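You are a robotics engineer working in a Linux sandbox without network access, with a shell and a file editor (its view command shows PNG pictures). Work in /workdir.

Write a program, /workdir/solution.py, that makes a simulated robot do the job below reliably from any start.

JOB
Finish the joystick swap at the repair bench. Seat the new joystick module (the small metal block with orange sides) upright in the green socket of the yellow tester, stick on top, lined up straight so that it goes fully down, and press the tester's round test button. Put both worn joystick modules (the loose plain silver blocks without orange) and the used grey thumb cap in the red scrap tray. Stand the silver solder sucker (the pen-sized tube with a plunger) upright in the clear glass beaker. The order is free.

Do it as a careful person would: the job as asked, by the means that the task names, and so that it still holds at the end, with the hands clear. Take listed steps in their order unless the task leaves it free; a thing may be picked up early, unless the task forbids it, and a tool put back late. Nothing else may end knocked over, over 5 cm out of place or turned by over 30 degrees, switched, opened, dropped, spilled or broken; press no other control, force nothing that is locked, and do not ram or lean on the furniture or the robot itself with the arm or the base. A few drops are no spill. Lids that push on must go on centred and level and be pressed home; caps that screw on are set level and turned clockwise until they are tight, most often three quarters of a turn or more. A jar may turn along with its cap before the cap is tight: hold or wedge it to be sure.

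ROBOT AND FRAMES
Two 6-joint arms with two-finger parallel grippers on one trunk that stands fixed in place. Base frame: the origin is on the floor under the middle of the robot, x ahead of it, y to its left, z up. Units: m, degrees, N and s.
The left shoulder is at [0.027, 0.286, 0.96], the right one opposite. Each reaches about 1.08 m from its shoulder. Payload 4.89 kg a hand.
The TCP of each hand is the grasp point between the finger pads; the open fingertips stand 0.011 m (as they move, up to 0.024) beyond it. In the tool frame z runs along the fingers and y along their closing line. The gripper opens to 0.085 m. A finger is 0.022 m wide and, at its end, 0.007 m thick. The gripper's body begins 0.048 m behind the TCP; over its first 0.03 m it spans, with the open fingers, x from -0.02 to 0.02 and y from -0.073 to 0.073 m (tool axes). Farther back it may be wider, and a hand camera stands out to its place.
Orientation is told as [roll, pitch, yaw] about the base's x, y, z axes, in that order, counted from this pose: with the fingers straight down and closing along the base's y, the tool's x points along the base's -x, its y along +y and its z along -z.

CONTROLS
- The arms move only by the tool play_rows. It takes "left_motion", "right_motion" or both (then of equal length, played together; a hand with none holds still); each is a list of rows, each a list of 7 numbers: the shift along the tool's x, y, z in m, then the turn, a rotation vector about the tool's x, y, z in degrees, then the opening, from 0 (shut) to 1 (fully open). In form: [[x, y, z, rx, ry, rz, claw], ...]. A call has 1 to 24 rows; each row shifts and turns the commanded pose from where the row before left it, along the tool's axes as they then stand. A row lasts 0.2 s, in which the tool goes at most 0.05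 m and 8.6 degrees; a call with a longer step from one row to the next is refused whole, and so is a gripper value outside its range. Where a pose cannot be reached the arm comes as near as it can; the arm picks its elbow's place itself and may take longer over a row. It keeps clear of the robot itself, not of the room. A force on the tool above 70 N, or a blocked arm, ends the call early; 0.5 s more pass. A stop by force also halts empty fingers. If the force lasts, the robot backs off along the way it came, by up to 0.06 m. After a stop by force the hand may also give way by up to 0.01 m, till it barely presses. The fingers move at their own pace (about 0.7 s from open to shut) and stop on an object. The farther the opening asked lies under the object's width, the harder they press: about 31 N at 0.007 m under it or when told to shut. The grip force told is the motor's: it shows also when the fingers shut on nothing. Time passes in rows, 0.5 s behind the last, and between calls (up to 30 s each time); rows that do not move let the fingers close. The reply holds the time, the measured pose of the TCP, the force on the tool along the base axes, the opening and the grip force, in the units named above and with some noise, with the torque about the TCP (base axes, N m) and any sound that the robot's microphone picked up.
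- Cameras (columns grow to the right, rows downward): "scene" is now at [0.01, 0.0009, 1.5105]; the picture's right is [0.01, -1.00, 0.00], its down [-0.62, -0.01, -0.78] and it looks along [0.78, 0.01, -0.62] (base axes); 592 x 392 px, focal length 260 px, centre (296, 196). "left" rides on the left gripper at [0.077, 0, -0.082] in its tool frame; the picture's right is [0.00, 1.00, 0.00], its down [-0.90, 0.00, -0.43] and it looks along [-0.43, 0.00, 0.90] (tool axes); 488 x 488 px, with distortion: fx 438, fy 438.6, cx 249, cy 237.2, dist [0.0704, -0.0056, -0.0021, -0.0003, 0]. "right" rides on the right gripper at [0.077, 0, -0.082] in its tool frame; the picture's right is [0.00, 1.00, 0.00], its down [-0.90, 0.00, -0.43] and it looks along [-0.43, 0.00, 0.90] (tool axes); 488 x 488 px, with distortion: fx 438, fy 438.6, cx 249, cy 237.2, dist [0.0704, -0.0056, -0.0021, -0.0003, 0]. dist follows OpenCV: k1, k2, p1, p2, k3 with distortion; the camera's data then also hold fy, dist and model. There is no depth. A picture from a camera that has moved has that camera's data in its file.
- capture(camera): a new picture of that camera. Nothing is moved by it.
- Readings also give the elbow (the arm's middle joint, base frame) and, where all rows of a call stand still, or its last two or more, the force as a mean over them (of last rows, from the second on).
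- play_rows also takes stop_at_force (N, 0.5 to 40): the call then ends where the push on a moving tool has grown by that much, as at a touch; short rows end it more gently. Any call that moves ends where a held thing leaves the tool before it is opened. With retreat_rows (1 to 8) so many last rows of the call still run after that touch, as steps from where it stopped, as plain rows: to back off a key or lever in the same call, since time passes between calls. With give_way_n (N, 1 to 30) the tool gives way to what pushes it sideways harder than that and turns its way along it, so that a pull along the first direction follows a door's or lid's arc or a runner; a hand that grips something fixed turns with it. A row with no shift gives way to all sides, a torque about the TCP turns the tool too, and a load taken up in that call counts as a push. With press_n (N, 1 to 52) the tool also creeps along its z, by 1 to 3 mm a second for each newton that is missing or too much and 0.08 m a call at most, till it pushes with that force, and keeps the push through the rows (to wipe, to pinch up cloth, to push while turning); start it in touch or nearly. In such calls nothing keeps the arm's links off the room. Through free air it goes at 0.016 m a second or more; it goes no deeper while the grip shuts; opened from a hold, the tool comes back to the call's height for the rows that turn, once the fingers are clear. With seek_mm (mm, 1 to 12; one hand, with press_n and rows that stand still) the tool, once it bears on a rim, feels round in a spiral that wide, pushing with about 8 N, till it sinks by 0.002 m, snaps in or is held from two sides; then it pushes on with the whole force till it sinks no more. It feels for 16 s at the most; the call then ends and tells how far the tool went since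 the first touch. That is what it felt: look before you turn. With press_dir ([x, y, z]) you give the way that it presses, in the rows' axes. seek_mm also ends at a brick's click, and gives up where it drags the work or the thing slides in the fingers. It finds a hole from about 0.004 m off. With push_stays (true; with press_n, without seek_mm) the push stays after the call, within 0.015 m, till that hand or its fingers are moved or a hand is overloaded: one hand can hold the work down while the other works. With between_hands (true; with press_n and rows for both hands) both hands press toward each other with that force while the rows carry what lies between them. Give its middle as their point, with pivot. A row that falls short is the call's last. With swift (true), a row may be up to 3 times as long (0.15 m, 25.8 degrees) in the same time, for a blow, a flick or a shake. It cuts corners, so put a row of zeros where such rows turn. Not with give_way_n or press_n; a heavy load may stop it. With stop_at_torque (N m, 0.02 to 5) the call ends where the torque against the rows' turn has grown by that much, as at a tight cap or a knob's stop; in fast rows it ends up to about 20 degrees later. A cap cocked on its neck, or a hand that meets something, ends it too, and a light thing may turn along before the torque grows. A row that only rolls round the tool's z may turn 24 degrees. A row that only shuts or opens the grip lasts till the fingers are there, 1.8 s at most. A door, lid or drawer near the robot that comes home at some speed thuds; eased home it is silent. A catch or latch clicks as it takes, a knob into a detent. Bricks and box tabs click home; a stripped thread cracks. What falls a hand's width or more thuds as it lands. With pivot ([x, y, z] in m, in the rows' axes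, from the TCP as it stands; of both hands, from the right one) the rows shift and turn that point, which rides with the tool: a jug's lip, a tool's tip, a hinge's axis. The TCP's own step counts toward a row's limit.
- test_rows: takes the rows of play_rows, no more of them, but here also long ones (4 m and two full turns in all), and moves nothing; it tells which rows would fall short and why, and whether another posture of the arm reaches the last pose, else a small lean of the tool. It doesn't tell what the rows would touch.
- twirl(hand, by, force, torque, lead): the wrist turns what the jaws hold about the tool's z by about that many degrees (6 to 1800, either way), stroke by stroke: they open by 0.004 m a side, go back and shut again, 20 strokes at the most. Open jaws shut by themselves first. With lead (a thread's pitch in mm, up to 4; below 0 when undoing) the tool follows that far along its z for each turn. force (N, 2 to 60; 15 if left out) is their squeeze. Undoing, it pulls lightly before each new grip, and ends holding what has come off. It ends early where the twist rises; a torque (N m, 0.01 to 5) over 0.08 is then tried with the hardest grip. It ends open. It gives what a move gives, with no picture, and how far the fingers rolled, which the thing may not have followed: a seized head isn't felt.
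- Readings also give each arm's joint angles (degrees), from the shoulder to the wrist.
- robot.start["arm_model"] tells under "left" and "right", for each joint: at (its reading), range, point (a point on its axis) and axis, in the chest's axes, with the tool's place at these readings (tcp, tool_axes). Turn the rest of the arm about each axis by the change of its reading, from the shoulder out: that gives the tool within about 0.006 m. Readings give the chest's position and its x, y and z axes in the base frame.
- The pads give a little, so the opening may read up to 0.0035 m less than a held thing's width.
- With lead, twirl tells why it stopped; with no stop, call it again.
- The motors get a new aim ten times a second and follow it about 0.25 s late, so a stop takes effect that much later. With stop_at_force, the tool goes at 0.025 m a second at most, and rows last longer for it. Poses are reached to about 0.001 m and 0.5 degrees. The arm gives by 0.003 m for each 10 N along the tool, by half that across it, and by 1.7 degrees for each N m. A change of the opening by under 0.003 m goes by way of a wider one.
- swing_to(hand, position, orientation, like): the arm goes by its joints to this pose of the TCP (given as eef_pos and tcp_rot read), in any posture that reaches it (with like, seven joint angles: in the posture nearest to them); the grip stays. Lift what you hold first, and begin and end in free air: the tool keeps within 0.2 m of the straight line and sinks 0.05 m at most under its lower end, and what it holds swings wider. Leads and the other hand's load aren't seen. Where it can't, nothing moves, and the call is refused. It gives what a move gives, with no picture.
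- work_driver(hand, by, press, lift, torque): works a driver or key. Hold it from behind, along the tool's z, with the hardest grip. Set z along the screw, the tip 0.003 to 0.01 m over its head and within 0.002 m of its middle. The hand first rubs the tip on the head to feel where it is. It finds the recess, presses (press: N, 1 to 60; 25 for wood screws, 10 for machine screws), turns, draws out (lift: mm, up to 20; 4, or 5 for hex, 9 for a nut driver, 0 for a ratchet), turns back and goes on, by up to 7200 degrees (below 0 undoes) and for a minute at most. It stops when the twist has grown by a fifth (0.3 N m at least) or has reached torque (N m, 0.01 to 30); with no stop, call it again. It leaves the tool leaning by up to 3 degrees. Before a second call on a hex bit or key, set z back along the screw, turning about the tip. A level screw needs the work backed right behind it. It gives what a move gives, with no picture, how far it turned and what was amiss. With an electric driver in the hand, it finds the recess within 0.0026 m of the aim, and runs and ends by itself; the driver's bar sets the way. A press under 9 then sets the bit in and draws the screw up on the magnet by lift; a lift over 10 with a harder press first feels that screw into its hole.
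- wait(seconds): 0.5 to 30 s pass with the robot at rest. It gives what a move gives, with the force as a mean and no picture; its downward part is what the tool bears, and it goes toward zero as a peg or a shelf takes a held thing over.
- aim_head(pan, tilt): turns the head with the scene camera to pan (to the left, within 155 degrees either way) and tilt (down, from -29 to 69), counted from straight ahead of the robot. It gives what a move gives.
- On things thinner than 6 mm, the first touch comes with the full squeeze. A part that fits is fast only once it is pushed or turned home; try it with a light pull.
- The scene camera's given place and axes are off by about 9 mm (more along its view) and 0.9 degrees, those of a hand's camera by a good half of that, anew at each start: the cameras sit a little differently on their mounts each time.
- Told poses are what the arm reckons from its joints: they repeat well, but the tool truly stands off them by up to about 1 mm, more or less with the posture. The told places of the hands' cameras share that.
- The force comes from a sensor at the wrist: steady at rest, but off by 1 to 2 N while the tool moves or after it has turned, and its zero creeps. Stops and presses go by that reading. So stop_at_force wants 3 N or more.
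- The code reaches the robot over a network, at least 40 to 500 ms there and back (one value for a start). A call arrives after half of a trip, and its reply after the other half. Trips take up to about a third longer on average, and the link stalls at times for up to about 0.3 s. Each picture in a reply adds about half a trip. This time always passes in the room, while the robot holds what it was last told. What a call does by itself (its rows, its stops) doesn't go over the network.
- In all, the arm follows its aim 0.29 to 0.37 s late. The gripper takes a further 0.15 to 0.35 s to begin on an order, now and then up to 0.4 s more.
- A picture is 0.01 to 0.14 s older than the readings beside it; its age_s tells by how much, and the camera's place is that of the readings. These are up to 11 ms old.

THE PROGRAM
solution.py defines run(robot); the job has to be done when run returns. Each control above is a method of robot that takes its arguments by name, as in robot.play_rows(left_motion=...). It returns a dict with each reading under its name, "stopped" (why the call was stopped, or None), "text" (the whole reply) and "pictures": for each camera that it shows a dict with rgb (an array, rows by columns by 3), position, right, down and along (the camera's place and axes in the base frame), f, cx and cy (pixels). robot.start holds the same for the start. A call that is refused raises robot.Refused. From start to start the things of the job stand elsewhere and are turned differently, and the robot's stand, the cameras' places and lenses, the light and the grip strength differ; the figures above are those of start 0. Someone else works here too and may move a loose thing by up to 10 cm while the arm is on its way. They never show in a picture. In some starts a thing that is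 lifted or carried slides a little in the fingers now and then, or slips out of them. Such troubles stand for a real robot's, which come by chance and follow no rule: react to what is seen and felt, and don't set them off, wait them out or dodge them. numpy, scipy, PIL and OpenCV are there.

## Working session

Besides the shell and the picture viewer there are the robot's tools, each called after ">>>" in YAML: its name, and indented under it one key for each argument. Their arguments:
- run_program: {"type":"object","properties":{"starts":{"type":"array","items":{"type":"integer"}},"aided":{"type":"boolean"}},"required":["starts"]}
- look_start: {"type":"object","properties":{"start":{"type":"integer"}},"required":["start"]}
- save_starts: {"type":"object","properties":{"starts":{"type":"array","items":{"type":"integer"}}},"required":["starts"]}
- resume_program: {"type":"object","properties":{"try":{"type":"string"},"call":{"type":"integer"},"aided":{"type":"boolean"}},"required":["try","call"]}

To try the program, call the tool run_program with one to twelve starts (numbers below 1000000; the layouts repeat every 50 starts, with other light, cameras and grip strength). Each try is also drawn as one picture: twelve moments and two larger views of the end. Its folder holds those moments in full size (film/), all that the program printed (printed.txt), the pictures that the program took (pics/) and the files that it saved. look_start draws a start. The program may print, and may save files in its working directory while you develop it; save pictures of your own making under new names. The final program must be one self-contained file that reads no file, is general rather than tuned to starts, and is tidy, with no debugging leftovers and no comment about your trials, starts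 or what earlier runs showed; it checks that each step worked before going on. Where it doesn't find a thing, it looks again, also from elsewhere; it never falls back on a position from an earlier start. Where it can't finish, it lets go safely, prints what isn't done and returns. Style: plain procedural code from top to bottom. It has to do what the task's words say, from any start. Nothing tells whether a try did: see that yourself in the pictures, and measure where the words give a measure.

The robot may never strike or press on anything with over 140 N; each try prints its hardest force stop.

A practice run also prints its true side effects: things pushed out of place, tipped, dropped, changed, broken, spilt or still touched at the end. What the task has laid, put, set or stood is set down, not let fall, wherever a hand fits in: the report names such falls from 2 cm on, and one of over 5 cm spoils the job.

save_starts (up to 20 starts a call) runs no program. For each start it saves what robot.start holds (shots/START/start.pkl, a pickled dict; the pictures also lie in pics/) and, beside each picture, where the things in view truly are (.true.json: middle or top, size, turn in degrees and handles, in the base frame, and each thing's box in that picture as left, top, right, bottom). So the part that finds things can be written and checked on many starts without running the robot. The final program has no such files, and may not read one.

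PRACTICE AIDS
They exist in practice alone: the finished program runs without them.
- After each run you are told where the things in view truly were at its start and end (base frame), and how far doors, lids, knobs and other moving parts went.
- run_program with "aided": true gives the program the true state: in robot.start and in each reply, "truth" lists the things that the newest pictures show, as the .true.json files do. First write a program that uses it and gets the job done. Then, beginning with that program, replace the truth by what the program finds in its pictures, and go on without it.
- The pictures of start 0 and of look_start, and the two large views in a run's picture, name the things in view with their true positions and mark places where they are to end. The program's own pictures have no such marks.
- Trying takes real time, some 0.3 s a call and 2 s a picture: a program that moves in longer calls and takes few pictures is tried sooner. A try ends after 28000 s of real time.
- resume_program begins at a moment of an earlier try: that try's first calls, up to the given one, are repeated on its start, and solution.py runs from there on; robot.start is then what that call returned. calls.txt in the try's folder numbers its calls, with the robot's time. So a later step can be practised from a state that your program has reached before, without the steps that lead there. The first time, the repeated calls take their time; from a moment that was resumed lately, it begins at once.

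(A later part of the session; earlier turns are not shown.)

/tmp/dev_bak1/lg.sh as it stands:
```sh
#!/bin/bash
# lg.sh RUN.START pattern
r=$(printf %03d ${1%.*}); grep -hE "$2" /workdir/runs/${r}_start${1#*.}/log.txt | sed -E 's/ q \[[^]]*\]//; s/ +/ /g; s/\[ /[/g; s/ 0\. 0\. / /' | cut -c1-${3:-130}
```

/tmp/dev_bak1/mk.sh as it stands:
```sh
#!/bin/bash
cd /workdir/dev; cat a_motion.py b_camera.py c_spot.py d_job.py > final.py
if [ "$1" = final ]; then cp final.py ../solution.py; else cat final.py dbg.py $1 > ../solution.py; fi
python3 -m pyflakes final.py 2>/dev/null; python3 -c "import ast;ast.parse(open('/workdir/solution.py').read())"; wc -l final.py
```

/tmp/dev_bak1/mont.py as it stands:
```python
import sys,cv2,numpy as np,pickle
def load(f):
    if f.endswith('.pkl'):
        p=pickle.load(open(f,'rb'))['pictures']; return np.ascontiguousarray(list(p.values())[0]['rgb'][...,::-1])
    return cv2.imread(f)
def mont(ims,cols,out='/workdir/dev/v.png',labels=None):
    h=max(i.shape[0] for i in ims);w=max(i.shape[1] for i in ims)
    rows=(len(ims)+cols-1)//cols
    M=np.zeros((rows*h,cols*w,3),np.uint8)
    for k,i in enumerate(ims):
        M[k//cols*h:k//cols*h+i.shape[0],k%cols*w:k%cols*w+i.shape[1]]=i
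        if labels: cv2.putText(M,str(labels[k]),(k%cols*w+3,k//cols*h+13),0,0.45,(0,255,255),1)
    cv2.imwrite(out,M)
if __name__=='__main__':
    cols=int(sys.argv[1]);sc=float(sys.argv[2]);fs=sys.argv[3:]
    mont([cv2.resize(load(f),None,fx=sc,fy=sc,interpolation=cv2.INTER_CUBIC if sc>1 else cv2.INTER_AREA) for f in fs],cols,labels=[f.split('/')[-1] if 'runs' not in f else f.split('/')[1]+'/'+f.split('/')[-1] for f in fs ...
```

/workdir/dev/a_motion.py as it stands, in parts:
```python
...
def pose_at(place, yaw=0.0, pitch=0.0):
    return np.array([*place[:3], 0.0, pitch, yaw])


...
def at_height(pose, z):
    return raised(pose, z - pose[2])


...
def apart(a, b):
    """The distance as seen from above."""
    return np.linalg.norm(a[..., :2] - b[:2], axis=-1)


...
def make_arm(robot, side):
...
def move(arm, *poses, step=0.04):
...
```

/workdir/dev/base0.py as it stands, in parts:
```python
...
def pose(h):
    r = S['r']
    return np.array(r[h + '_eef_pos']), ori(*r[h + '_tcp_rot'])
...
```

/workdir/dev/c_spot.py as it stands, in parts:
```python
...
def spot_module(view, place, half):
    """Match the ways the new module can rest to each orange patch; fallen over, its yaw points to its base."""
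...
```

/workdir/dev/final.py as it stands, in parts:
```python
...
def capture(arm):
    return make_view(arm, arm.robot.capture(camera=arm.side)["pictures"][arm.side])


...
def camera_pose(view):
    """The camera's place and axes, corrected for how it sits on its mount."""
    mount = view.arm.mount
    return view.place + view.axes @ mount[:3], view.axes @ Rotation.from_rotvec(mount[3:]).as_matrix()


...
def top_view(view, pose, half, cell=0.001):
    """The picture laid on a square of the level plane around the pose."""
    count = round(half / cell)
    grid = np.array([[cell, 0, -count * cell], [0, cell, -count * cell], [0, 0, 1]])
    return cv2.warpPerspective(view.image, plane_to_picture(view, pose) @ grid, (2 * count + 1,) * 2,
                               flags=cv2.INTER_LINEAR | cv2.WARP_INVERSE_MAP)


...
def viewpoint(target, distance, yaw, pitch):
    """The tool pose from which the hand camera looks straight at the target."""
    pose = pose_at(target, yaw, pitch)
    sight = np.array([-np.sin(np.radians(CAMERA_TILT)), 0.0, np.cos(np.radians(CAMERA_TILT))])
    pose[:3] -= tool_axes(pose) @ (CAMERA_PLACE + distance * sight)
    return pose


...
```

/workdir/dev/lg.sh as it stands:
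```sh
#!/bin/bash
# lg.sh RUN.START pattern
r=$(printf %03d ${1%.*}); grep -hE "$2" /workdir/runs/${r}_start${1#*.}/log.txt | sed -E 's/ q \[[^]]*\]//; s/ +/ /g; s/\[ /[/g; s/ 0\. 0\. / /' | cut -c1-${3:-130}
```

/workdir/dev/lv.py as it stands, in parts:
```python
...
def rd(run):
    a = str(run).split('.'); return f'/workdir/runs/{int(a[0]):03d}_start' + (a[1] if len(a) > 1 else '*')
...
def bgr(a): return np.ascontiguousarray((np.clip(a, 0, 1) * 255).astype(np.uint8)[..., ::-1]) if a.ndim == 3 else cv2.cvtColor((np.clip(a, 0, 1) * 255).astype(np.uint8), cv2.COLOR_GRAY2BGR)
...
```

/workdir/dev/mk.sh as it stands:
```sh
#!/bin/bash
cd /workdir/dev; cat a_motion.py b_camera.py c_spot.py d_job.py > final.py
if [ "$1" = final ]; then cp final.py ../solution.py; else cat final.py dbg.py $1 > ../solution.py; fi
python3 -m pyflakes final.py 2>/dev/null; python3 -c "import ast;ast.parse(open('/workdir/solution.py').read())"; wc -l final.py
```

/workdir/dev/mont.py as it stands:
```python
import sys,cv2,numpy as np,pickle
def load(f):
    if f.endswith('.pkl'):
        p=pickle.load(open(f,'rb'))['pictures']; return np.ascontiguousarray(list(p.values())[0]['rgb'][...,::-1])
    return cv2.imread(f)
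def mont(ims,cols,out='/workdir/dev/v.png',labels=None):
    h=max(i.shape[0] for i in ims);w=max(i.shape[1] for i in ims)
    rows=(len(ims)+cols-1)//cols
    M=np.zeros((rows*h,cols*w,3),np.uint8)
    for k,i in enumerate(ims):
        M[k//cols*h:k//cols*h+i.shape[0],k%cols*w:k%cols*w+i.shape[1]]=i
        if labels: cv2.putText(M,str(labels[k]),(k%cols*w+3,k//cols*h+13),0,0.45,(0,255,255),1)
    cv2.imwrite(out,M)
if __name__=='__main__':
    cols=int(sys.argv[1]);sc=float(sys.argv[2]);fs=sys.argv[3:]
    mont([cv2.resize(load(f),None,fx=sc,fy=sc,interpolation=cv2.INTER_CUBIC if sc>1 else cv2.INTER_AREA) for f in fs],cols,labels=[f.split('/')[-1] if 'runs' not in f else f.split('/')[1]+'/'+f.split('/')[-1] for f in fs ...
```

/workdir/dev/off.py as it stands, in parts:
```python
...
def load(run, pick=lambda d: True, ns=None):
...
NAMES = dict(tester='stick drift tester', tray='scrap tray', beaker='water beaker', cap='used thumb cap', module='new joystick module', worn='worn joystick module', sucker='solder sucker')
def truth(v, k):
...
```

```bash
cd /workdir/dev; ./lg.sh 21.53 '.' 150 | grep -vE 'capture|finds_in' | grep -m1 -B9 -A2 'passed its limit'; ./lg.sh 21.53 'TRUTH new'; grep -m1 'passed its limit' ../runs/021_start53/log.txt | cut -c1-220; echo; ./lg.sh 21.50 '.' 150 | grep -vE 'capture|finds_in' | grep -m1 -B6 -A2 'passed its limit';  grep -m1 'passed its limit' ../runs/021_start50/log.txt | cut -c1-220; ./lg.sh 21.50 'TRUTH (worn|new|stick)'
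```

```text
> locate beaker -> ([0.353 -0.104 0.9438 0. ] .) 
86 play_rows 162.2 right 12 [0.3497, -0.5206, 1.1999] [0.3, -0.1, 0.2] F [-0.1, 0.6, -0.2] w 0.0852 
87 play_rows 165.4 left 12 [0.4988, 0.0936, 1.0625] [-0.1, 25.5, -22.4] F [0.1, 1.2, 0.0] w 0.0848 
89 play_rows 169.2 left 6 [0.6776, 0.1182, 1.063] [-0.5, 25.4, -68.5] F [0.7, 0.7, -0.7] w 0.0848 
91 play_rows 178.7 left 14 [0.3498, 0.5203, 1.1991] [-0.4, -0.1, 0.1] F [-0.9, 1.0, -0.5] w 0.0848 
92 play_rows 182.4 right 14 [0.332, 0.0121, 1.0622] [-0.4, 25.4, 42.6] F [-0.4, 3.2, 1.4] w 0.0852 
94 play_rows 185.6 right 3 [0.4056, -0.0663, 1.0625] [-0.3, 25.4, 29.9] F [0.1, 2.8, 0.8] w 0.0852 
96 play_rows 190.1 right 12 [0.3498, -0.519, 1.1995] [0.4, -0.3, -0.1] F [0.9, 0.3, -0.3] w 0.0852 
97 play_rows 195.4 left 23 [0.8602, 0.2553, 1.0722] [6.9, 26.1, -137.2] F [-4.9, 4.1, -2.2] w 0.0848 stopped in row 23 (left hand): the force on the t
Trouble: stopped in row 23 (left hand): the force on the tool passed its limit at 78 N (the readings are from after the stop); the commanded pose is n
98 play_rows 200.5 left 22 [0.3526, 0.5198, 1.2135] [0.9, 0.6, -0.2] F [-1.1, 0.9, -0.4] w 0.0848 
99 play_rows 201.5 left 1 [0.3511, 0.5201, 1.2013] [0.5, 0.7, -0.3] F [-0.8, 1.0, 0.5] w 0.0848 
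TRUTH new joystick module [0.31 -0.011 0.861] -37.0 0
TRUTH new joystick module [0.472 0.108 0.891] -90.0 31
97 play_rows 195.4 left 23  [0.8602, 0.2553, 1.0722] [6.9, 26.1, -137.2] F [-4.9, 4.1, -2.2] w 0.0848  q [6.5, 34.9, 0.0, 63.9, 121.7, 104.7, -135.3] stopped in row 23 (left hand): the force on the tool passed its limit 

820 play_rows 1725.4 left 13 [0.5966, 0.0928, 1.125] [0.1, 19.7, 24.9] F [-3.0, 0.5, 3.5] w 0.0849 
822 play_rows 1729.2 left 13 [0.3498, 0.5196, 1.1996] [-0.1, -0.5, -0.3] F [-0.9, -0.1, 0.6] w 0.0849 
823 play_rows 1732.7 right 13 [0.5954, -0.086, 1.1229] [-0.3, 20.4, 24.9] F [-3.9, 1.3, -1.8] w 0.0851 
825 play_rows 1734.5 right 3 [0.6903, -0.096, 1.1092] [-0.2, 0.7, 25.2] F [-3.4, 0.4, -2.4] w 0.0851 
827 play_rows 1739.7 right 14 [0.3507, -0.52, 1.2] [0.2, -0.1, 0.1] F [-5.4, 0.9, -2.7] w 0.0851 
828 play_rows 1745.3 left 23 [0.9266, 0.2542, 1.0678] [0.1, 25.4, -147.8] F [3.6, 5.4, -7.2] w 0.0849 stopped in row 23 (left hand): the force on the 
Trouble: stopped in row 23 (left hand): the force on the tool passed its limit at 70 N (the readings are from after the stop); the commanded pose is n
829 play_rows 1750.5 left 22 [0.349, 0.5177, 1.2038] [-0.1, 0.2, 0.4] F [-1.6, 0.5, -0.4] w 0.0849 
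830 play_rows 1751.7 left 1 [0.3486, 0.5196, 1.2006] [-0.1, 0.3, 0.3] F [-0.7, 0.3, 0.7] w 0.0849 
828 play_rows 1745.3 left 23  [0.9266, 0.2542, 1.0678] [0.1, 25.4, -147.8] F [3.6, 5.4, -7.2] w 0.0849  q [6.3, 47.4, 0.0, 42.2, 110.0, 105.4, -144.3] stopped in row 23 (left hand): the force on the tool passed its limit
TRUTH new joystick module [0.496 0.07 0.861] 137.0 0
TRUTH worn joystick module0.021 [0.912 -0.149 0.866] -114.0 180
TRUTH worn joystick module0.019 [0.718 -0.082 0.857] -90.0 90
TRUTH stick drift tester [0.57 0.12 0.867] -90.0 0
TRUTH new joystick module [0.57 0.16 0.892] -90.0 19
TRUTH new joystick module [0.576 0.167 0.889] -98.0 0
TRUTH stick drift tester [0.569 0.129 0.867] -99.0 0
TRUTH worn joystick module0.021 [0.858 -0.152 0.883] -116.0 90
TRUTH worn joystick module0.019 [0.615 -0.022 0.857] -125.0 90
TRUTH worn joystick module0.019 [0.504 -0.067 0.903] -95.0 91 inhand [0.0021 -0.0006 -0.0194]
TRUTH worn joystick module0.019 [0.503 -0.068 0.859] -95.0 90
```

```bash
cd /workdir/dev; ./lg.sh 21.58 'TRUTH (used|worn|scrap)|look_into_tray ->|Trouble' 100; echo; ./lg.sh 21.52 'TRUTH (new|stick)|fit_|attempt check_socket' 100
```

```text
TRUTH worn joystick module0.021 [0.812 -0.149 0.866] -114.0 180
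TRUTH worn joystick module0.019 [0.618 -0.082 0.857] -90.0 90
TRUTH used thumb cap [0.507 -0.051 0.859] 120.0 0
TRUTH scrap tray [0.461 -0.21 0.867] -87.0 0
> look_into_tray -> . 3317
Trouble: HARNESS drop new module
Trouble: the module does not sit right in the socket
Trouble: HARNESS drop thumb cap
TRUTH used thumb cap [0.479 -0.128 0.859] 154.0 0
> look_into_tray -> . 1514
Trouble: nothing new lies in the tray
Trouble: HARNESS drop thumb cap
TRUTH used thumb cap [0.453 0.01 0.86 ] -142.0 101
> look_into_tray -> . 2573
Trouble: HARNESS drop worn module
> look_into_tray -> . 3032
TRUTH worn joystick module0.021 [0.642 -0.142 0.861] -59.0 0
Trouble: HARNESS drop worn module
TRUTH worn joystick module0.019 [0.541 -0.164 0.857] -32.0 90
> look_into_tray -> . 1775
Trouble: nothing new lies in the tray
TRUTH worn joystick module0.021 [0.459 -0.183 0.906] 4.0 0 inhand [0.0001 -0.0002 -0.0167]
TRUTH worn joystick module0.021 [0.46 -0.183 0.863] 4.0 0
> look_into_tray -> . 2801

TRUTH new joystick module [0.372 0.021 0.861] -43.0 0
TRUTH stick drift tester [0.52 0.12 0.867] -90.0 0
> fit_tester -> ([0.5222 0.1235 0.8764 269.7158] 1 (. . .)) 
> fit_tester -> ([0.5239 0.1188 0.8764 269.82 ] 1 (. . .)) 
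> fit_tester -> ([0.5235 0.1229 0.8768 269.8214] 1 (. . .)) 
> fit_tester -> ([0.5188 0.1231 0.8773 269.8722] 1 (. . .)) 
> fit_tester -> ([0.5182 0.1192 0.8762 269.7644] 1 (. . .)) 
> fit_tester -> ([0.5209 0.1181 0.8795 269.9402] 1 (. . .)) 
> fit_tester -> ([0.5176 0.1204 0.8793 269.8324] 1 (. . .)) 
> fit_tester -> ([0.5202 0.1182 0.8789 269.825 ] 1 (. . .)) 
> fit_tester -> ([0.5229 0.1197 0.879 269.7199] 1 (. . .)) 
> fit_tester -> ([0.5224 0.1229 0.8791 269.9046] 1 (. . .)) 
> fit_plate -> ([0.3705 0.0211 0.8649 316.9311] 0.7969) 
TRUTH new joystick module [0.521 0.159 0.894] -103.0 36
TRUTH stick drift tester [0.524 0.12 0.867] -92.0 0
> fit_tester -> ([0.5247 0.12 0.8788 268.3277] 0.975 (. . .)) 
> fit_plate -> ([0.5232 0.1603 0.8928 265.2975] 0.6875) 
> attempt check_socket -> True 
```

```bash
cd /workdir/dev; cat > q6.py <<'E'
from off import *
ims=[]
ims.append(cv2.imread('/workdir/shots/3/pics/000_scene.png') if os.path.exists('/workdir/shots/3/pics/000_scene.png') else cv2.imread(glob.glob('/workdir/shots/3/pics/*scene*.png')[0]))
ims[0]=cv2.resize(ims[0][40:290,120:450],None,fx=1.9,fy=1.9,interpolation=cv2.INTER_CUBIC)
v=list(load('21.58',lambda d:'look_into_tray' in d['stack']))
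ims.append(bgr(v[0].image[...,:3]))
v=list(load('21.52',lambda d:d['stack'][:2]==['look_from','check_socket']))[0]
ims.append(cv2.resize(bgr(v.image[170:310,180:320,:3]),None,fx=3.4,fy=3.4,interpolation=cv2.INTER_CUBIC))
v=list(load('21.56',lambda d:d['stack'][:2]==['look_from','check_socket']))[0]
ims.append(cv2.resize(bgr(v.image[170:310,180:320,:3]),None,fx=3.4,fy=3.4,interpolation=cv2.INTER_CUBIC))
mont(ims,2)
E
python3 q6.py; cd ../runs; for d in 01[346]_* 02*; do grep -h -B1 "attempt check_socket -> True" $d/log.txt | grep fit_plate | awk '{printf "%s ", $NF}'; done
```

```text
0.9375) 0.9062) 0.9062) 0.9531) 0.9531) 0.9531) 0.8281) 0.8906) 0.9219) 0.9375) 0.8906) 0.9219) 0.9062) 0.9062) 0.9375) 0.9062) 0.8906) 0.9219) 0.9531) 0.9219) 0.9531) 0.9219) 0.9531) 0.9219) 0.9062) 0.8906) 0.9062) 0.9531) 0.9375) 0.9219) 0.9531) 0.9219) 0.6875) 0.9219) 0.9062) 0.9219) 
```

View /workdir/dev/v.png

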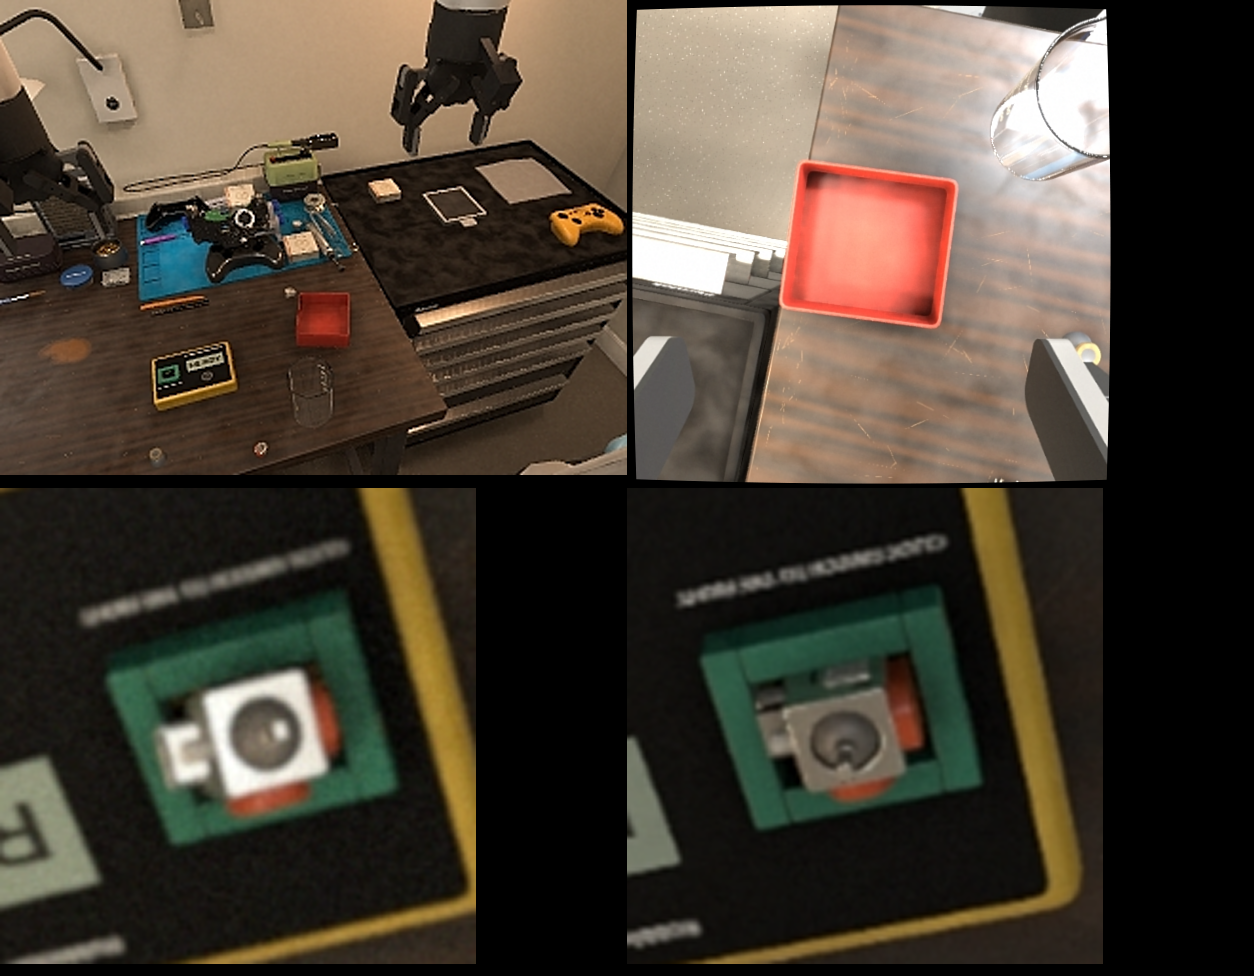

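```bash
cd /workdir/dev; cat > q7.py <<'E'
from off import *
T={}
for f in sorted(glob.glob(rd('21.53')+'/v*.pkl')):
    for t in pickle.load(open(f,'rb'))['truth']:
        if 'centre' in t: T[t['name']]=t
for t in pickle.load(open('/workdir/shots/3/start.pkl','rb')).get('truth') or []:
    if 'centre' in t: T[t['name']]=t
import json
for f in glob.glob('/workdir/shots/3/pics/*.true.json'):
    j=json.load(open(f)); j=j if isinstance(j,list) else j.get('things',j)
    for t in j:
        if 'centre' in t: T.setdefault(t['name'],t)
for n,t in T.items():
    if t['centre'][2]+t['size'][2]/2>0.92: print(n,t['centre'],t['size'],t['yaw'],t['tilt'])
vs=list(load('21.53',lambda d:'survey' in d['stack']))
mont([bgr(vs[i].image[...,:3]) for i in (2,9,10)],3)
E
python3 q7.py; ./lg.sh 21.53 'finds_in new' 150 | grep -v '()' | tail -8
```

```text
> finds_in new module -> (([0.3072 -0.0102 0.8598 321. ] 1.097)) 
> finds_in new module -> (([0.3094 -0.0093 0.8598 0. -128. 140. ] 1.007)) 
> finds_in new module -> (([0.7705 -0.1559 0.8598 0. -128. 90. ] 0.7947)) 
> finds_in new module -> (([0.6649 0.1505 0.8598 0. -90. 0. ] 0.8503)) 
> finds_in new module -> (([0.9325 0.243 0.8598 0. -90. 270. ] 0.8274)) 
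> finds_in new module -> (([0.3072 -0.0102 0.8598 321. ] 1.097)) 
> finds_in new module -> (([0.3094 -0.0093 0.8598 0. -128. 140. ] 1.007)) 
> finds_in new module -> (([0.7705 -0.1559 0.8598 0. -128. 90. ] 0.7947)) Traceback (most recent call last):
  File "/workdir/dev/q7.py", line 14, in <module>
    if t['centre'][2]+t['size'][2]/2>0.92: print(n,t['centre'],t['size'],t['yaw'],t['tilt'])
                      ~^^^^^^^^
KeyError: 'size'
```

View /workdir/dev/v.png

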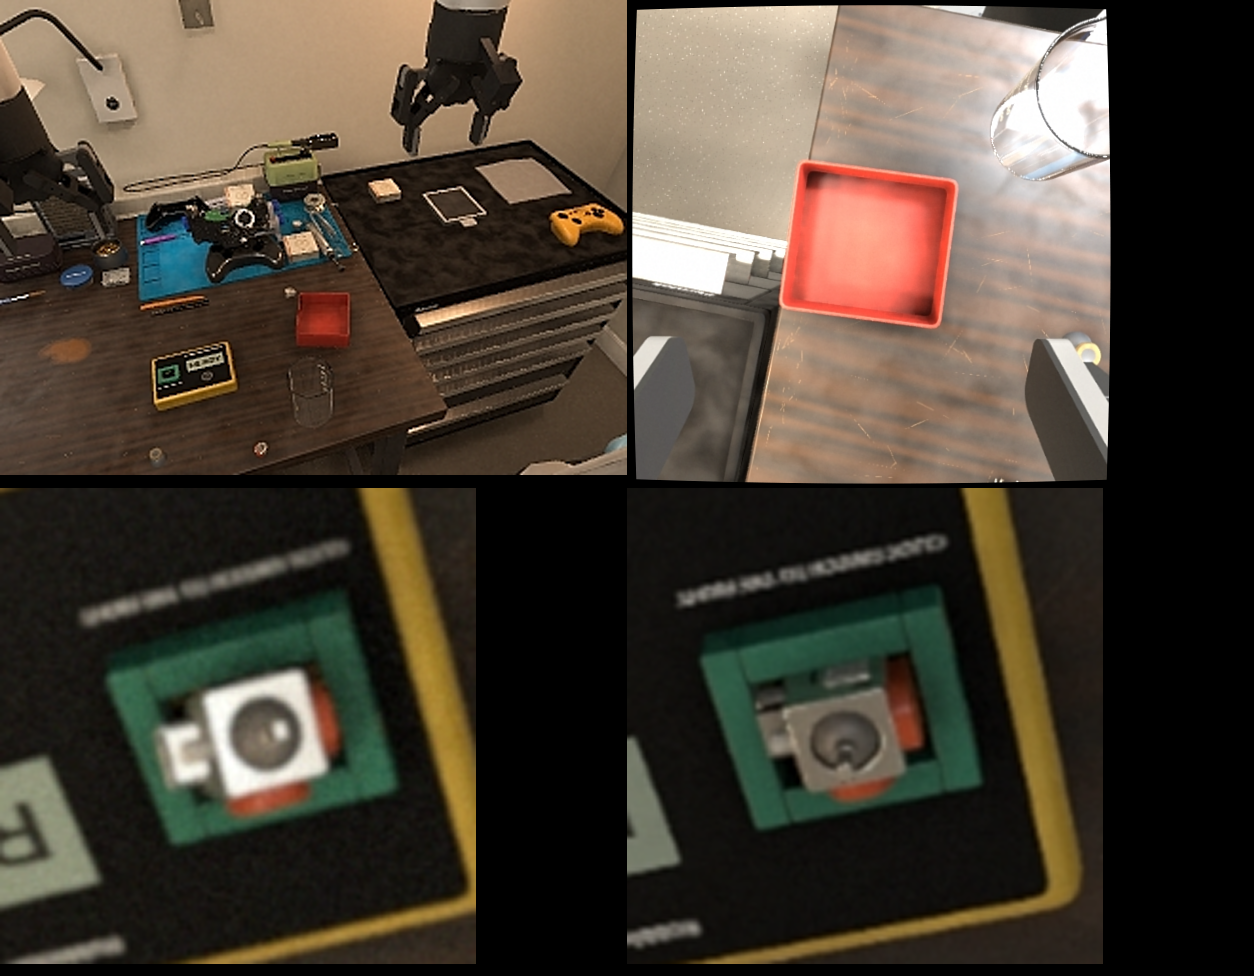

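View /workdir/runs/021_start53/film.png

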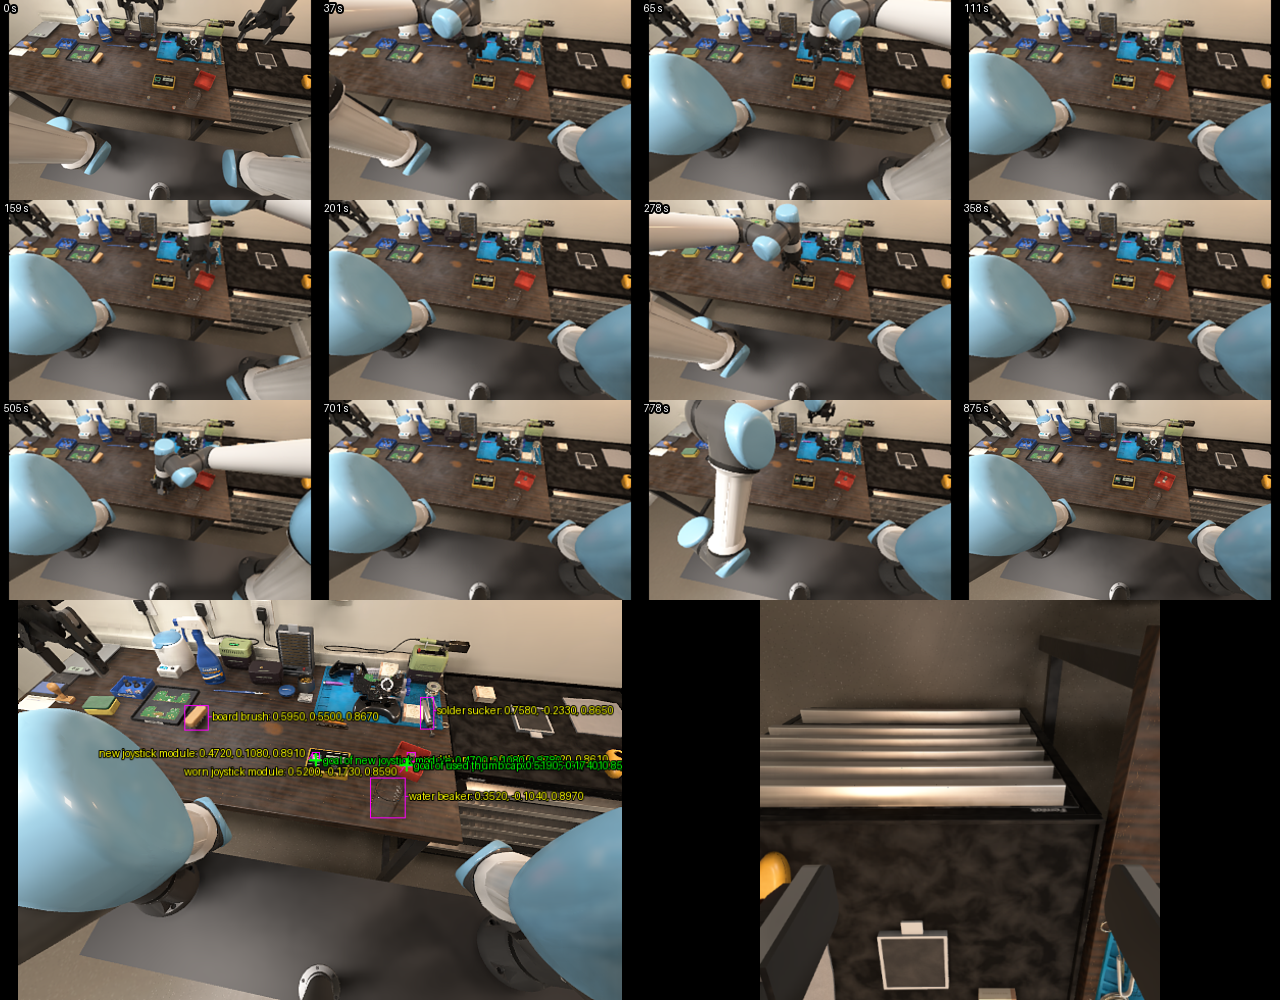

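```bash
cd /workdir/dev; sed -i "s/    if t\['centre'\]\[2\]+t/    if 'size' in t and t['centre'][2]+t/" q7.py; python3 q7.py; cat > q8.py <<'E'
import json,glob,cv2,numpy as np
from mont import mont
ims=[]
for s in (3,0,23,1):
    f=glob.glob(f'/workdir/shots/{s}/pics/*scene.png')[0]; im=cv2.imread(f)
    ims.append(cv2.resize(im[0:200,20:260],None,fx=2,fy=2,interpolation=cv2.INTER_CUBIC))
mont(ims,2)
E
python3 q8.py
```

```text
water beaker [0.352, -0.104, 0.897] [0.075, 0.071, 0.095] 32.0 0
controller chassis [0.783, -0.05, 0.928] [0.171, 0.104, 0.03] -90.0 37
controller main board [0.828, -0.064, 0.924] [0.133, 0.059, 0.014] -90.0 0
soldering iron [0.968, -0.249, 0.986] [0.176, 0.019, 0.019] 88.0 3
cordless soldering station [0.95, -0.254, 0.954] [0.182, 0.078, 0.079] -92.0 0
```

View /workdir/dev/v.png

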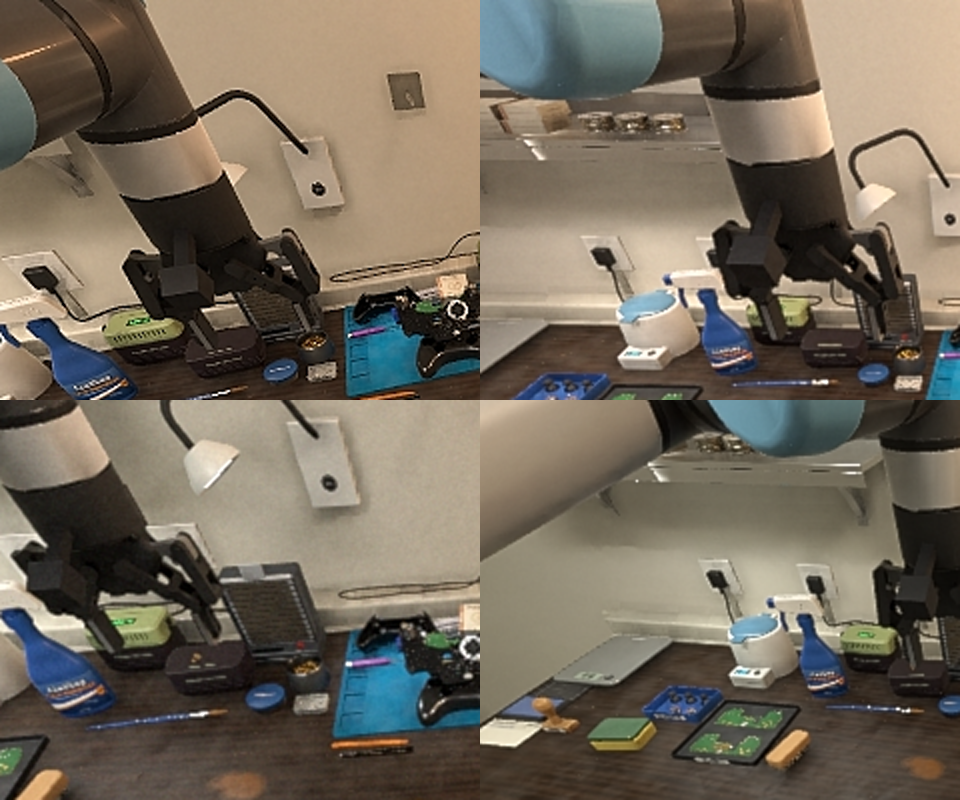

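```bash
cd /workdir/dev; cat > q9.py <<'E'
import json,glob,numpy as np,re
np.set_printoptions(precision=3,suppress=True)
TE={3:(0.47,0.07),0:(0.57,0.12),23:(0.47,0.17),1:(0.52,0.12)}
OFF={3:(0,0),0:(480,0),23:(0,400),1:(480,400)}
def tri(obs):
    A=np.zeros((3,3));b=np.zeros(3)
    for s,(u,v) in obs.items():
        c=json.load(open(glob.glob(f'/workdir/shots/{s}/pics/*scene.json')[0]))
        u=20+(u-OFF[s][0])/2; v=(v-OFF[s][1])/2
        d=np.array(c['along'])+np.array(c['right'])*(u-c['cx'])/c['f']+np.array(c['down'])*(v-c['cy'])/c['f']; d/=np.linalg.norm(d)
        p=np.array(c['position'])-[*TE[s],0]; M=np.eye(3)-np.outer(d,d); A+=M; b+=M@p
        print('  ',s,[p+d*(x-p[0])/d[0] for x in (0.3,0.4,0.5)])
    return np.linalg.solve(A,b)
print('lamp tip',tri({3:(247,172),0:(896,194),23:(241,451)}))
print('plate',tri({3:(318,188),0:(951,219),23:(329,483)}))
print('fume top right',tri({0:(916,275),23:(300,565)}))
E
python3 q9.py; python3 - <<'E'
import pickle,numpy as np
s=pickle.load(open('/workdir/shots/3/start.pkl','rb')); print(s['arm_model']['left'])
E
```

```text
   3 [array([0.3  , 0.085, 1.249]), array([0.4  , 0.109, 1.217]), array([0.5  , 0.133, 1.184])]
   0 [array([0.3  , 0.11 , 1.235]), array([0.4  , 0.136, 1.203]), array([0.5  , 0.163, 1.171])]
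   23 [array([0.3  , 0.083, 1.246]), array([0.4  , 0.118, 1.215]), array([0.5  , 0.152, 1.183])]
lamp tip [0.387 0.117 1.216]
   3 [array([0.3  , 0.003, 1.217]), array([0.4  , 0.017, 1.18 ]), array([0.5  , 0.03 , 1.143])]
   0 [array([0.3  , 0.024, 1.194]), array([0.4  , 0.041, 1.158]), array([0.5  , 0.057, 1.121])]
   23 [array([ 0.3  , -0.006,  1.206]), array([0.4  , 0.017, 1.169]), array([0.5  , 0.04 , 1.132])]
plate [0.442 0.032 1.154]
   0 [array([0.3  , 0.097, 1.093]), array([0.4  , 0.122, 1.044]), array([0.5  , 0.147, 0.995])]
   23 [array([0.3  , 0.064, 1.104]), array([0.4  , 0.095, 1.054]), array([0.5  , 0.127, 1.004])]
fume top right [0.802 0.223 0.85 ]
{'at': [18.64, -4.09, 0.0, 86.22, 82.17, 89.99, 18.6], 'range': [[-170.0, 170.0], [-95.0, 112.0], [0.0, 0.0], [2.0, 164.0], [-66.0, 273.0], [-170.0, 170.0], [-175.0, 175.0]], 'point': [[0.06, 0.42, 0.0], [0.0159, 0.2892, 0.0], [0.0159, 0.2892, 0.0], [0.029, 0.423, 0.4239], [0.397, 0.299, 0.4776], [0.3564, 0.1786, 0.4776], [0.4512, 0.1466, 0.3776]], 'axis': [[0.0, 0.0, -1.0], [0.3196, 0.9476, 0.0], [0.0, 0.0, 0.0], [0.3196, 0.9476, 0.0], [-0.3196, -0.9476, 0.0], [0.9476, -0.3196, 0.0007], [-0.0006, 0.0004, 1.0]], 'slides': [False, False, False, False, False, False, False], 'tcp': [0.4513, 0.1466, 0.2356], 'tool_axes': [[-1.0, 0.0006, -0.0006], [0.0006, 1.0, -0.0004], [0.0006, -0.0004, -1.0]]}
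```

```bash
cd /workdir/dev; cat > x5.py <<'E'
def _run(robot):
    arm = make_arm(robot, 'left')
    for yaw in (-35, 0, 30):
        move(arm, viewpoint(np.array([0.85, 0.27, 1.22]), 0.4, yaw, -62))
        capture(arm)
E
./mk.sh x5.py
```

```text
1125 final.py
```

>>> run_program:
  starts: [23]
  aided: true

```text
start 23: the program ran to its end; ended at 7 s after 6 calls; force stops 0; side effects: none; picture: runs/022_start23/film.png
truly, at the start (base frame, m): new joystick module middle [0.521, 0.287, 0.861], turned -90.0 degrees; tester socket top [0.47, 0.208, 0.878], turned -90.0 degrees; drift tester test button middle [0.448, 0.148, 0.88], slid to -0.0 (shut 0.0, open 0.002); worn joystick module middle [0.812, -0.099, 0.866], turned -114.0 degrees; scrap tray top [0.436, -0.012, 0.852], turned 87.0 degrees; worn joystick module middle [0.618, -0.032, 0.857], turned -90.0 degrees; used thumb cap middle [0.394, 0.26, 0.859], turned 115.0 degrees; solder sucker middle [0.758, -0.133, 0.865], turned -82.0 degrees; water beaker middle [0.341, 0.117, 0.897], turned -67.0 degrees; scrap tray middle [0.436, -0.012, 0.867], turned 87.0 degrees; stick drift tester middle [0.47, 0.17, 0.867], turned -90.0 degrees; tweezers middle [0.641, 0.182, 0.853], turned -90.0 degrees; tweezers leg middle [0.646, 0.18, 0.853], turned to -0.0 degrees (shut 0.0, open 4.0); pry tool middle [0.666, 0.195, 0.852], turned -94.0 degrees; solder sucker plunger middle [0.648, -0.149, 0.865], slid to -0.0 (shut 0.0, open 0.036); solder sucker release button middle [0.703, -0.141, 0.876], slid to -0.0 (shut 0.0, open 0.002)
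truly, at the end (base frame, m): new joystick module middle [0.521, 0.287, 0.861], turned -90.0 degrees; tester socket top [0.47, 0.208, 0.878], turned -90.0 degrees; drift tester test button middle [0.448, 0.148, 0.88], slid to -0.0 (shut 0.0, open 0.002); worn joystick module middle [0.812, -0.099, 0.866], turned -114.0 degrees; scrap tray top [0.436, -0.012, 0.852], turned 87.0 degrees; worn joystick module middle [0.618, -0.032, 0.857], turned -90.0 degrees; used thumb cap middle [0.394, 0.26, 0.859], turned 115.0 degrees; solder sucker middle [0.758, -0.133, 0.865], turned -82.0 degrees; water beaker middle [0.341, 0.117, 0.897], turned -67.0 degrees; scrap tray middle [0.436, -0.012, 0.867], turned 87.0 degrees; solder sucker plunger middle [0.648, -0.149, 0.865], slid to -0.0 (shut 0.0, open 0.036); solder sucker release button middle [0.703, -0.141, 0.876], slid to -0.0 (shut 0.0, open 0.002); controller chassis middle [0.783, 0.05, 0.928], turned -90.0 degrees; stick drift tester middle [0.47, 0.17, 0.867], turned -90.0 degrees; joystick carton middle [0.736, -0.087, 0.866], turned -92.0 degrees; long holder jaw middle [0.826, 0.105, 0.92], slid to 0.0 (shut 0.0, open 0.008)
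truly, parts that move: drift tester test button slides from 0 (shut) to 2 (open) mm: -0 at the start, -0 to -0 on the way, -0 at the end; tweezers leg turns from 0 (shut) to 4 (open) degrees: -0 at the start, -0 to -0 on the way, -0 at the end; solder sucker plunger slides from 0 (shut) to 36 (open) mm: -0 at the start, -0 to -0 on the way, -0 at the end; solder sucker release button slides from 0 (shut) to 2 (open) mm: -0 at the start, -0 to -0 on the way, -0 at the end; flux remover spray trigger turns from 0 (shut) to 20 (open) degrees: -0 at the start, -0 to -0 on the way, -0 at the end; long holder jaw slides from 0 (shut) to 8 (open) mm: 0 at the start, 0 to 0 on the way, 0 at the end
```

```bash
cd /workdir/dev; python3 - <<'E'
from off import *
mont([bgr(v.image[...,:3]) for v in load('22.23')],3)
E
```

```text
(no output)
```

View /workdir/dev/v.png

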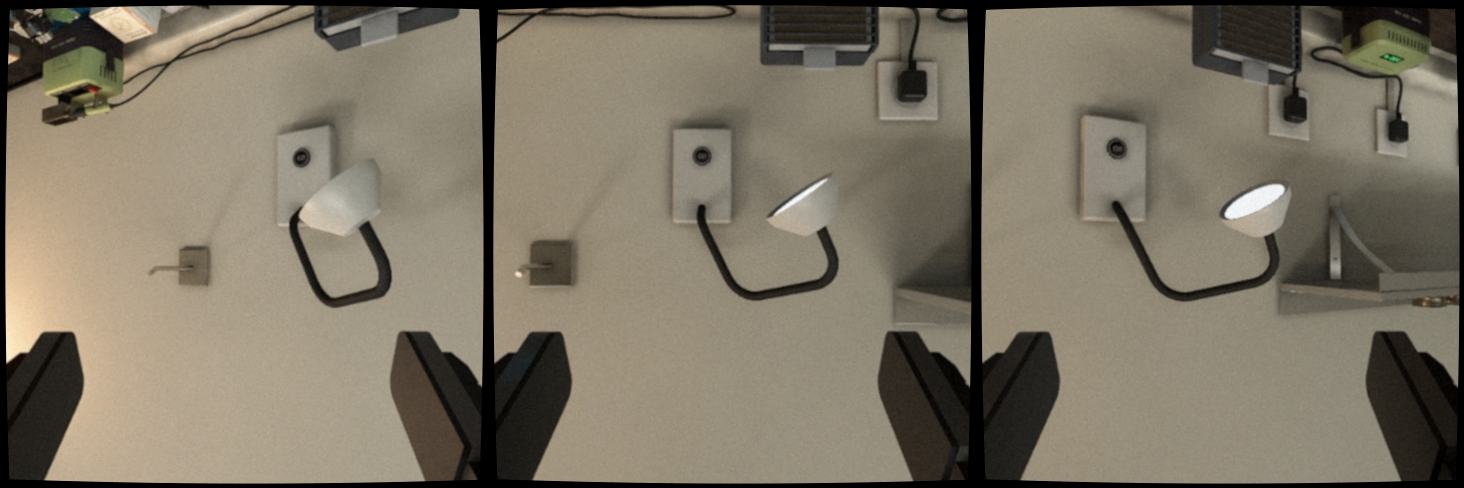

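```bash
cd /workdir/dev; python3 - <<'E'
from off import *
V=list(load('22.23'))
def tri(obs):
    A=np.zeros((3,3));b=np.zeros(3)
    for u,w in obs:
        v=V[int(u//488)]; p,F=camera_pose(v); d=F@np.linalg.inv(v.lens)@[u%488,w,1]; d/=np.linalg.norm(d)
        M=np.eye(3)-np.outer(d,d); A+=M; b+=M@p
    return np.linalg.solve(A,b)
print('head neck',tri([(365,224),(821,229),(1270,236)]))
print('mouth',tri([(337,188),(800,196),(1255,201)]))
print('bend1',tri([(383,290),(828,280),(1268,276)]))
print('bend2',tri([(332,303),(748,295),(1178,295)]))
print('switch',tri([(302,157),(702,156),(1117,148)]))
print('hook',tri([(151,272),(519,273)]))
print('fume',tri([(379,32),(820,57),(1255,72)]))
print('shelf',tri([(895,291),(1281,286)]))
E
```

```text
head neck [0.9048 0.3582 1.2112]
mouth [0.8986 0.3348 1.1763]
bend1 [0.9232 0.3682 1.2643]
bend2 [0.995  0.2851 1.2871]
switch [1.0404 0.2232 1.103 ]
hook [0.967  0.014  1.2581]
fume [0.9378 0.3631 1.0157]
shelf [1.0569 0.4883 1.2868]
```

```bash
cd /workdir/dev; cat > q10.py <<'E'
from off import *
ims=[];labs=[]
for run in ['21.49','21.50','21.51','21.52','21.53','21.58']:
    seen=set()
    for v in load(run,lambda d:'measure_tester' in d['stack']):
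        t=[t for t in v.truth if t['name']==NAMES['module']]
        te=truth(v,'tester')[0]
        if not t or apart(np.array(t[0]['centre']),te)>0.09: continue
        key=(tuple(t[0]['centre']),t[0]['tilt'])
        if key in seen: continue
        seen.add(key); p=pose_at(t[0]['centre'])
        print(v.tag,key,[((f.pose-p)[:2]*1000,f.pose[4:],round(f.score,2)) for f in spot_module(v,at_height(p,0.851),0.04)])
        ims.append(bgr(top_view(v,p,0.03,0.0003)[::-1,:,:3])); labs.append(v.tag)
mont(ims,6,labels=labs)
E
python3 q10.py; ./lg.sh 21.49 'TRUTH (new|worn|stick)|locate (new|worn)|Trouble: [^n]' 100; ./lg.sh 21.54 'TRUTH (worn)|locate (worn)' 100
```

```text
21.49/80 ((0.523, 0.204, 0.892), 50) [(array([-0.8,  8.4]), array([-128.,  290.]), 0.7), (array([23.5, 38.5]), array([-128.,  180.]), 0.31)]
21.49/552 ((0.519, 0.205, 0.889), 0) [(array([-0.2556,  6.1102]), array([  0., 264.]), 0.74), (array([-18. ,  20.5]), array([-90., 180.]), 0.36), (array([37.5, 20.5]), array([  0., 270.]), 0.43)]
21.50/52 ((0.496, 0.07, 0.861), 0) [(array([26.0385,  5.1923]), array([-128.,  230.]), 0.48), (array([ 1.2561, -0.8049]), array([  0., 138.]), 1.19)]
21.50/79 ((0.57, 0.16, 0.892), 19) [(array([-1.8439,  4.8951]), array([-128.,   90.]), 0.69)]
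21.50/204 ((0.569, 0.16, 0.892), 19) [(array([-1.139 ,  4.8512]), array([-128.,   90.]), 0.68)]
21.50/325 ((0.576, 0.167, 0.889), 0) [(array([ 32.5, -36.5]), array([  0., 228.]), 0.47), (array([-1.2584,  7.2135]), array([  0., 261.]), 0.72)]
21.51/120 ((0.522, 0.159, 0.889), 0) [(array([-0.3139,  5.7177]), array([  0., 264.]), 0.7)]
21.52/78 ((0.521, 0.159, 0.894), 36) [(array([ 9.2758, 10.683 ]), array([-128.,   90.]), 0.7)]
21.53/76 ((0.472, 0.108, 0.891), 31) [(array([-2.6618,  6.1737]), array([-128.,    0.]), 0.6)]
21.58/122 ((0.47, 0.157, 0.889), 0) [(array([-0.631 ,  5.7252]), array([  0., 270.]), 0.84)]
TRUTH new joystick module [0.552 0.274 0.861] -11.0 0
TRUTH worn joystick module0.021 [0.862 -0.099 0.866] -114.0 180
TRUTH worn joystick module0.019 [0.668 -0.032 0.857] -90.0 90
TRUTH stick drift tester [0.52 0.17 0.867] -90.0 0
> locate new module -> ([0.5519 0.2727 0.8603 348. ] .) 
Trouble: HARNESS drop new module
Trouble: stopped in row 3 (left hand): the held thing left the tool; the commanded pose is now the m
TRUTH new joystick module [0.523 0.204 0.892] -95.0 50
Trouble: the module does not sit right in the socket
> locate new module -> ([0.5333 0.2045 0.86 0. -90. 0. ] .) 
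Trouble: what looked like the new module has another shape
Trouble: the module does not sit right in the socket
> locate new module -> ([0.5333 0.2042 0.86 0. -90. 0. ] .) 
Trouble: what looked like the new module has another shape
Trouble: the module does not sit right in the socket
> locate new module -> ([0.5138 0.2065 0.86 0. -90. 0. ] .) 
Trouble: the fingers did not get hold of the new module
Trouble: the module does not sit right in the socket
> locate new module -> ([0.5137 0.2062 0.86 0. -90. 0. ] .) 
TRUTH new joystick module [0.563 0.295 0.861] -16.0 0
> locate new module -> ([0.5628 0.2933 0.8603 345. ] .) 
TRUTH new joystick module [0.522 0.208 0.899] -91.0 0 inhand [-0.0001 0.0002 -0.023 ]
TRUTH new joystick module [0.52 0.206 0.9 ] -91.0 0 inhand [0.0011 0.0002 -0.0233]
TRUTH new joystick module [0.519 0.205 0.889] -90.0 0
Trouble: HARNESS drop thumb cap
Trouble: HARNESS drop thumb cap
> locate worn module -> ([0.8619 -0.0991 0.8643 -25.3943] .) 
Trouble: HARNESS drop worn module
TRUTH worn joystick module0.021 [0.781 -0.102 0.887] -149.0 180
> locate worn module -> ([0.6673 -0.0313 0.8643 2.1915] .) 
Trouble: HARNESS drop worn module
TRUTH worn joystick module0.019 [0.585 -0.009 0.857] 138.0 90
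> locate worn module -> ([0.5851 -0.0085 0.8643 -40.7173] .) 
TRUTH worn joystick module0.019 [0.601 -0.107 0.901] 121.0 89 inhand [-0.0006 -0.0004 -0.0213]
TRUTH worn joystick module0.019 [0.601 -0.107 0.859] 121.0 90
> locate worn module -> ([0.8167 0.384 0.8643 -19.5813] .) 
Trouble: something is in the way of the fingers
> locate worn module -> ([0.7921 -0.0969 0.86 0. -90. 0. ] .) 
Trouble: what looked like the worn module has another shape
> locate worn module -> ([0.792 -0.0969 0.86 0. -90. 0. ] .) 
Trouble: what looked like the worn module has another shape
Trouble: the worn module is nowhere to be seen
Trouble: the worn module is nowhere to be seen
TRUTH worn joystick module0.021 [0.862 -0.149 0.866] -114.0 180
TRUTH worn joystick module0.019 [0.668 -0.082 0.857] -90.0 90
> locate worn module -> ([0.8625 -0.1506 0.8645 -25.2036] .) 
TRUTH worn joystick module0.021 [0.802 -0.165 0.887] -123.0 180
> locate worn module -> ([0.6683 -0.0829 0.8645 0.2979] .) 
TRUTH worn joystick module0.019 [0.677 -0.182 0.859] 116.0 90
> locate worn module -> ([0.677 -0.1827 0.8645 20.6433] .) 
TRUTH worn joystick module0.019 [0.609 -0.209 0.901] -170.0 92 inhand [-0.0002 -0.0004 -0.0224]
TRUTH worn joystick module0.019 [0.61 -0.209 0.861] -165.0 90
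> locate worn module -> ([0.8111 -0.1569 0.86 0. -90. 0. ] .) 
> locate worn module -> ([0.8113 -0.1566 0.86 0. -90. 0. ] .) 
```

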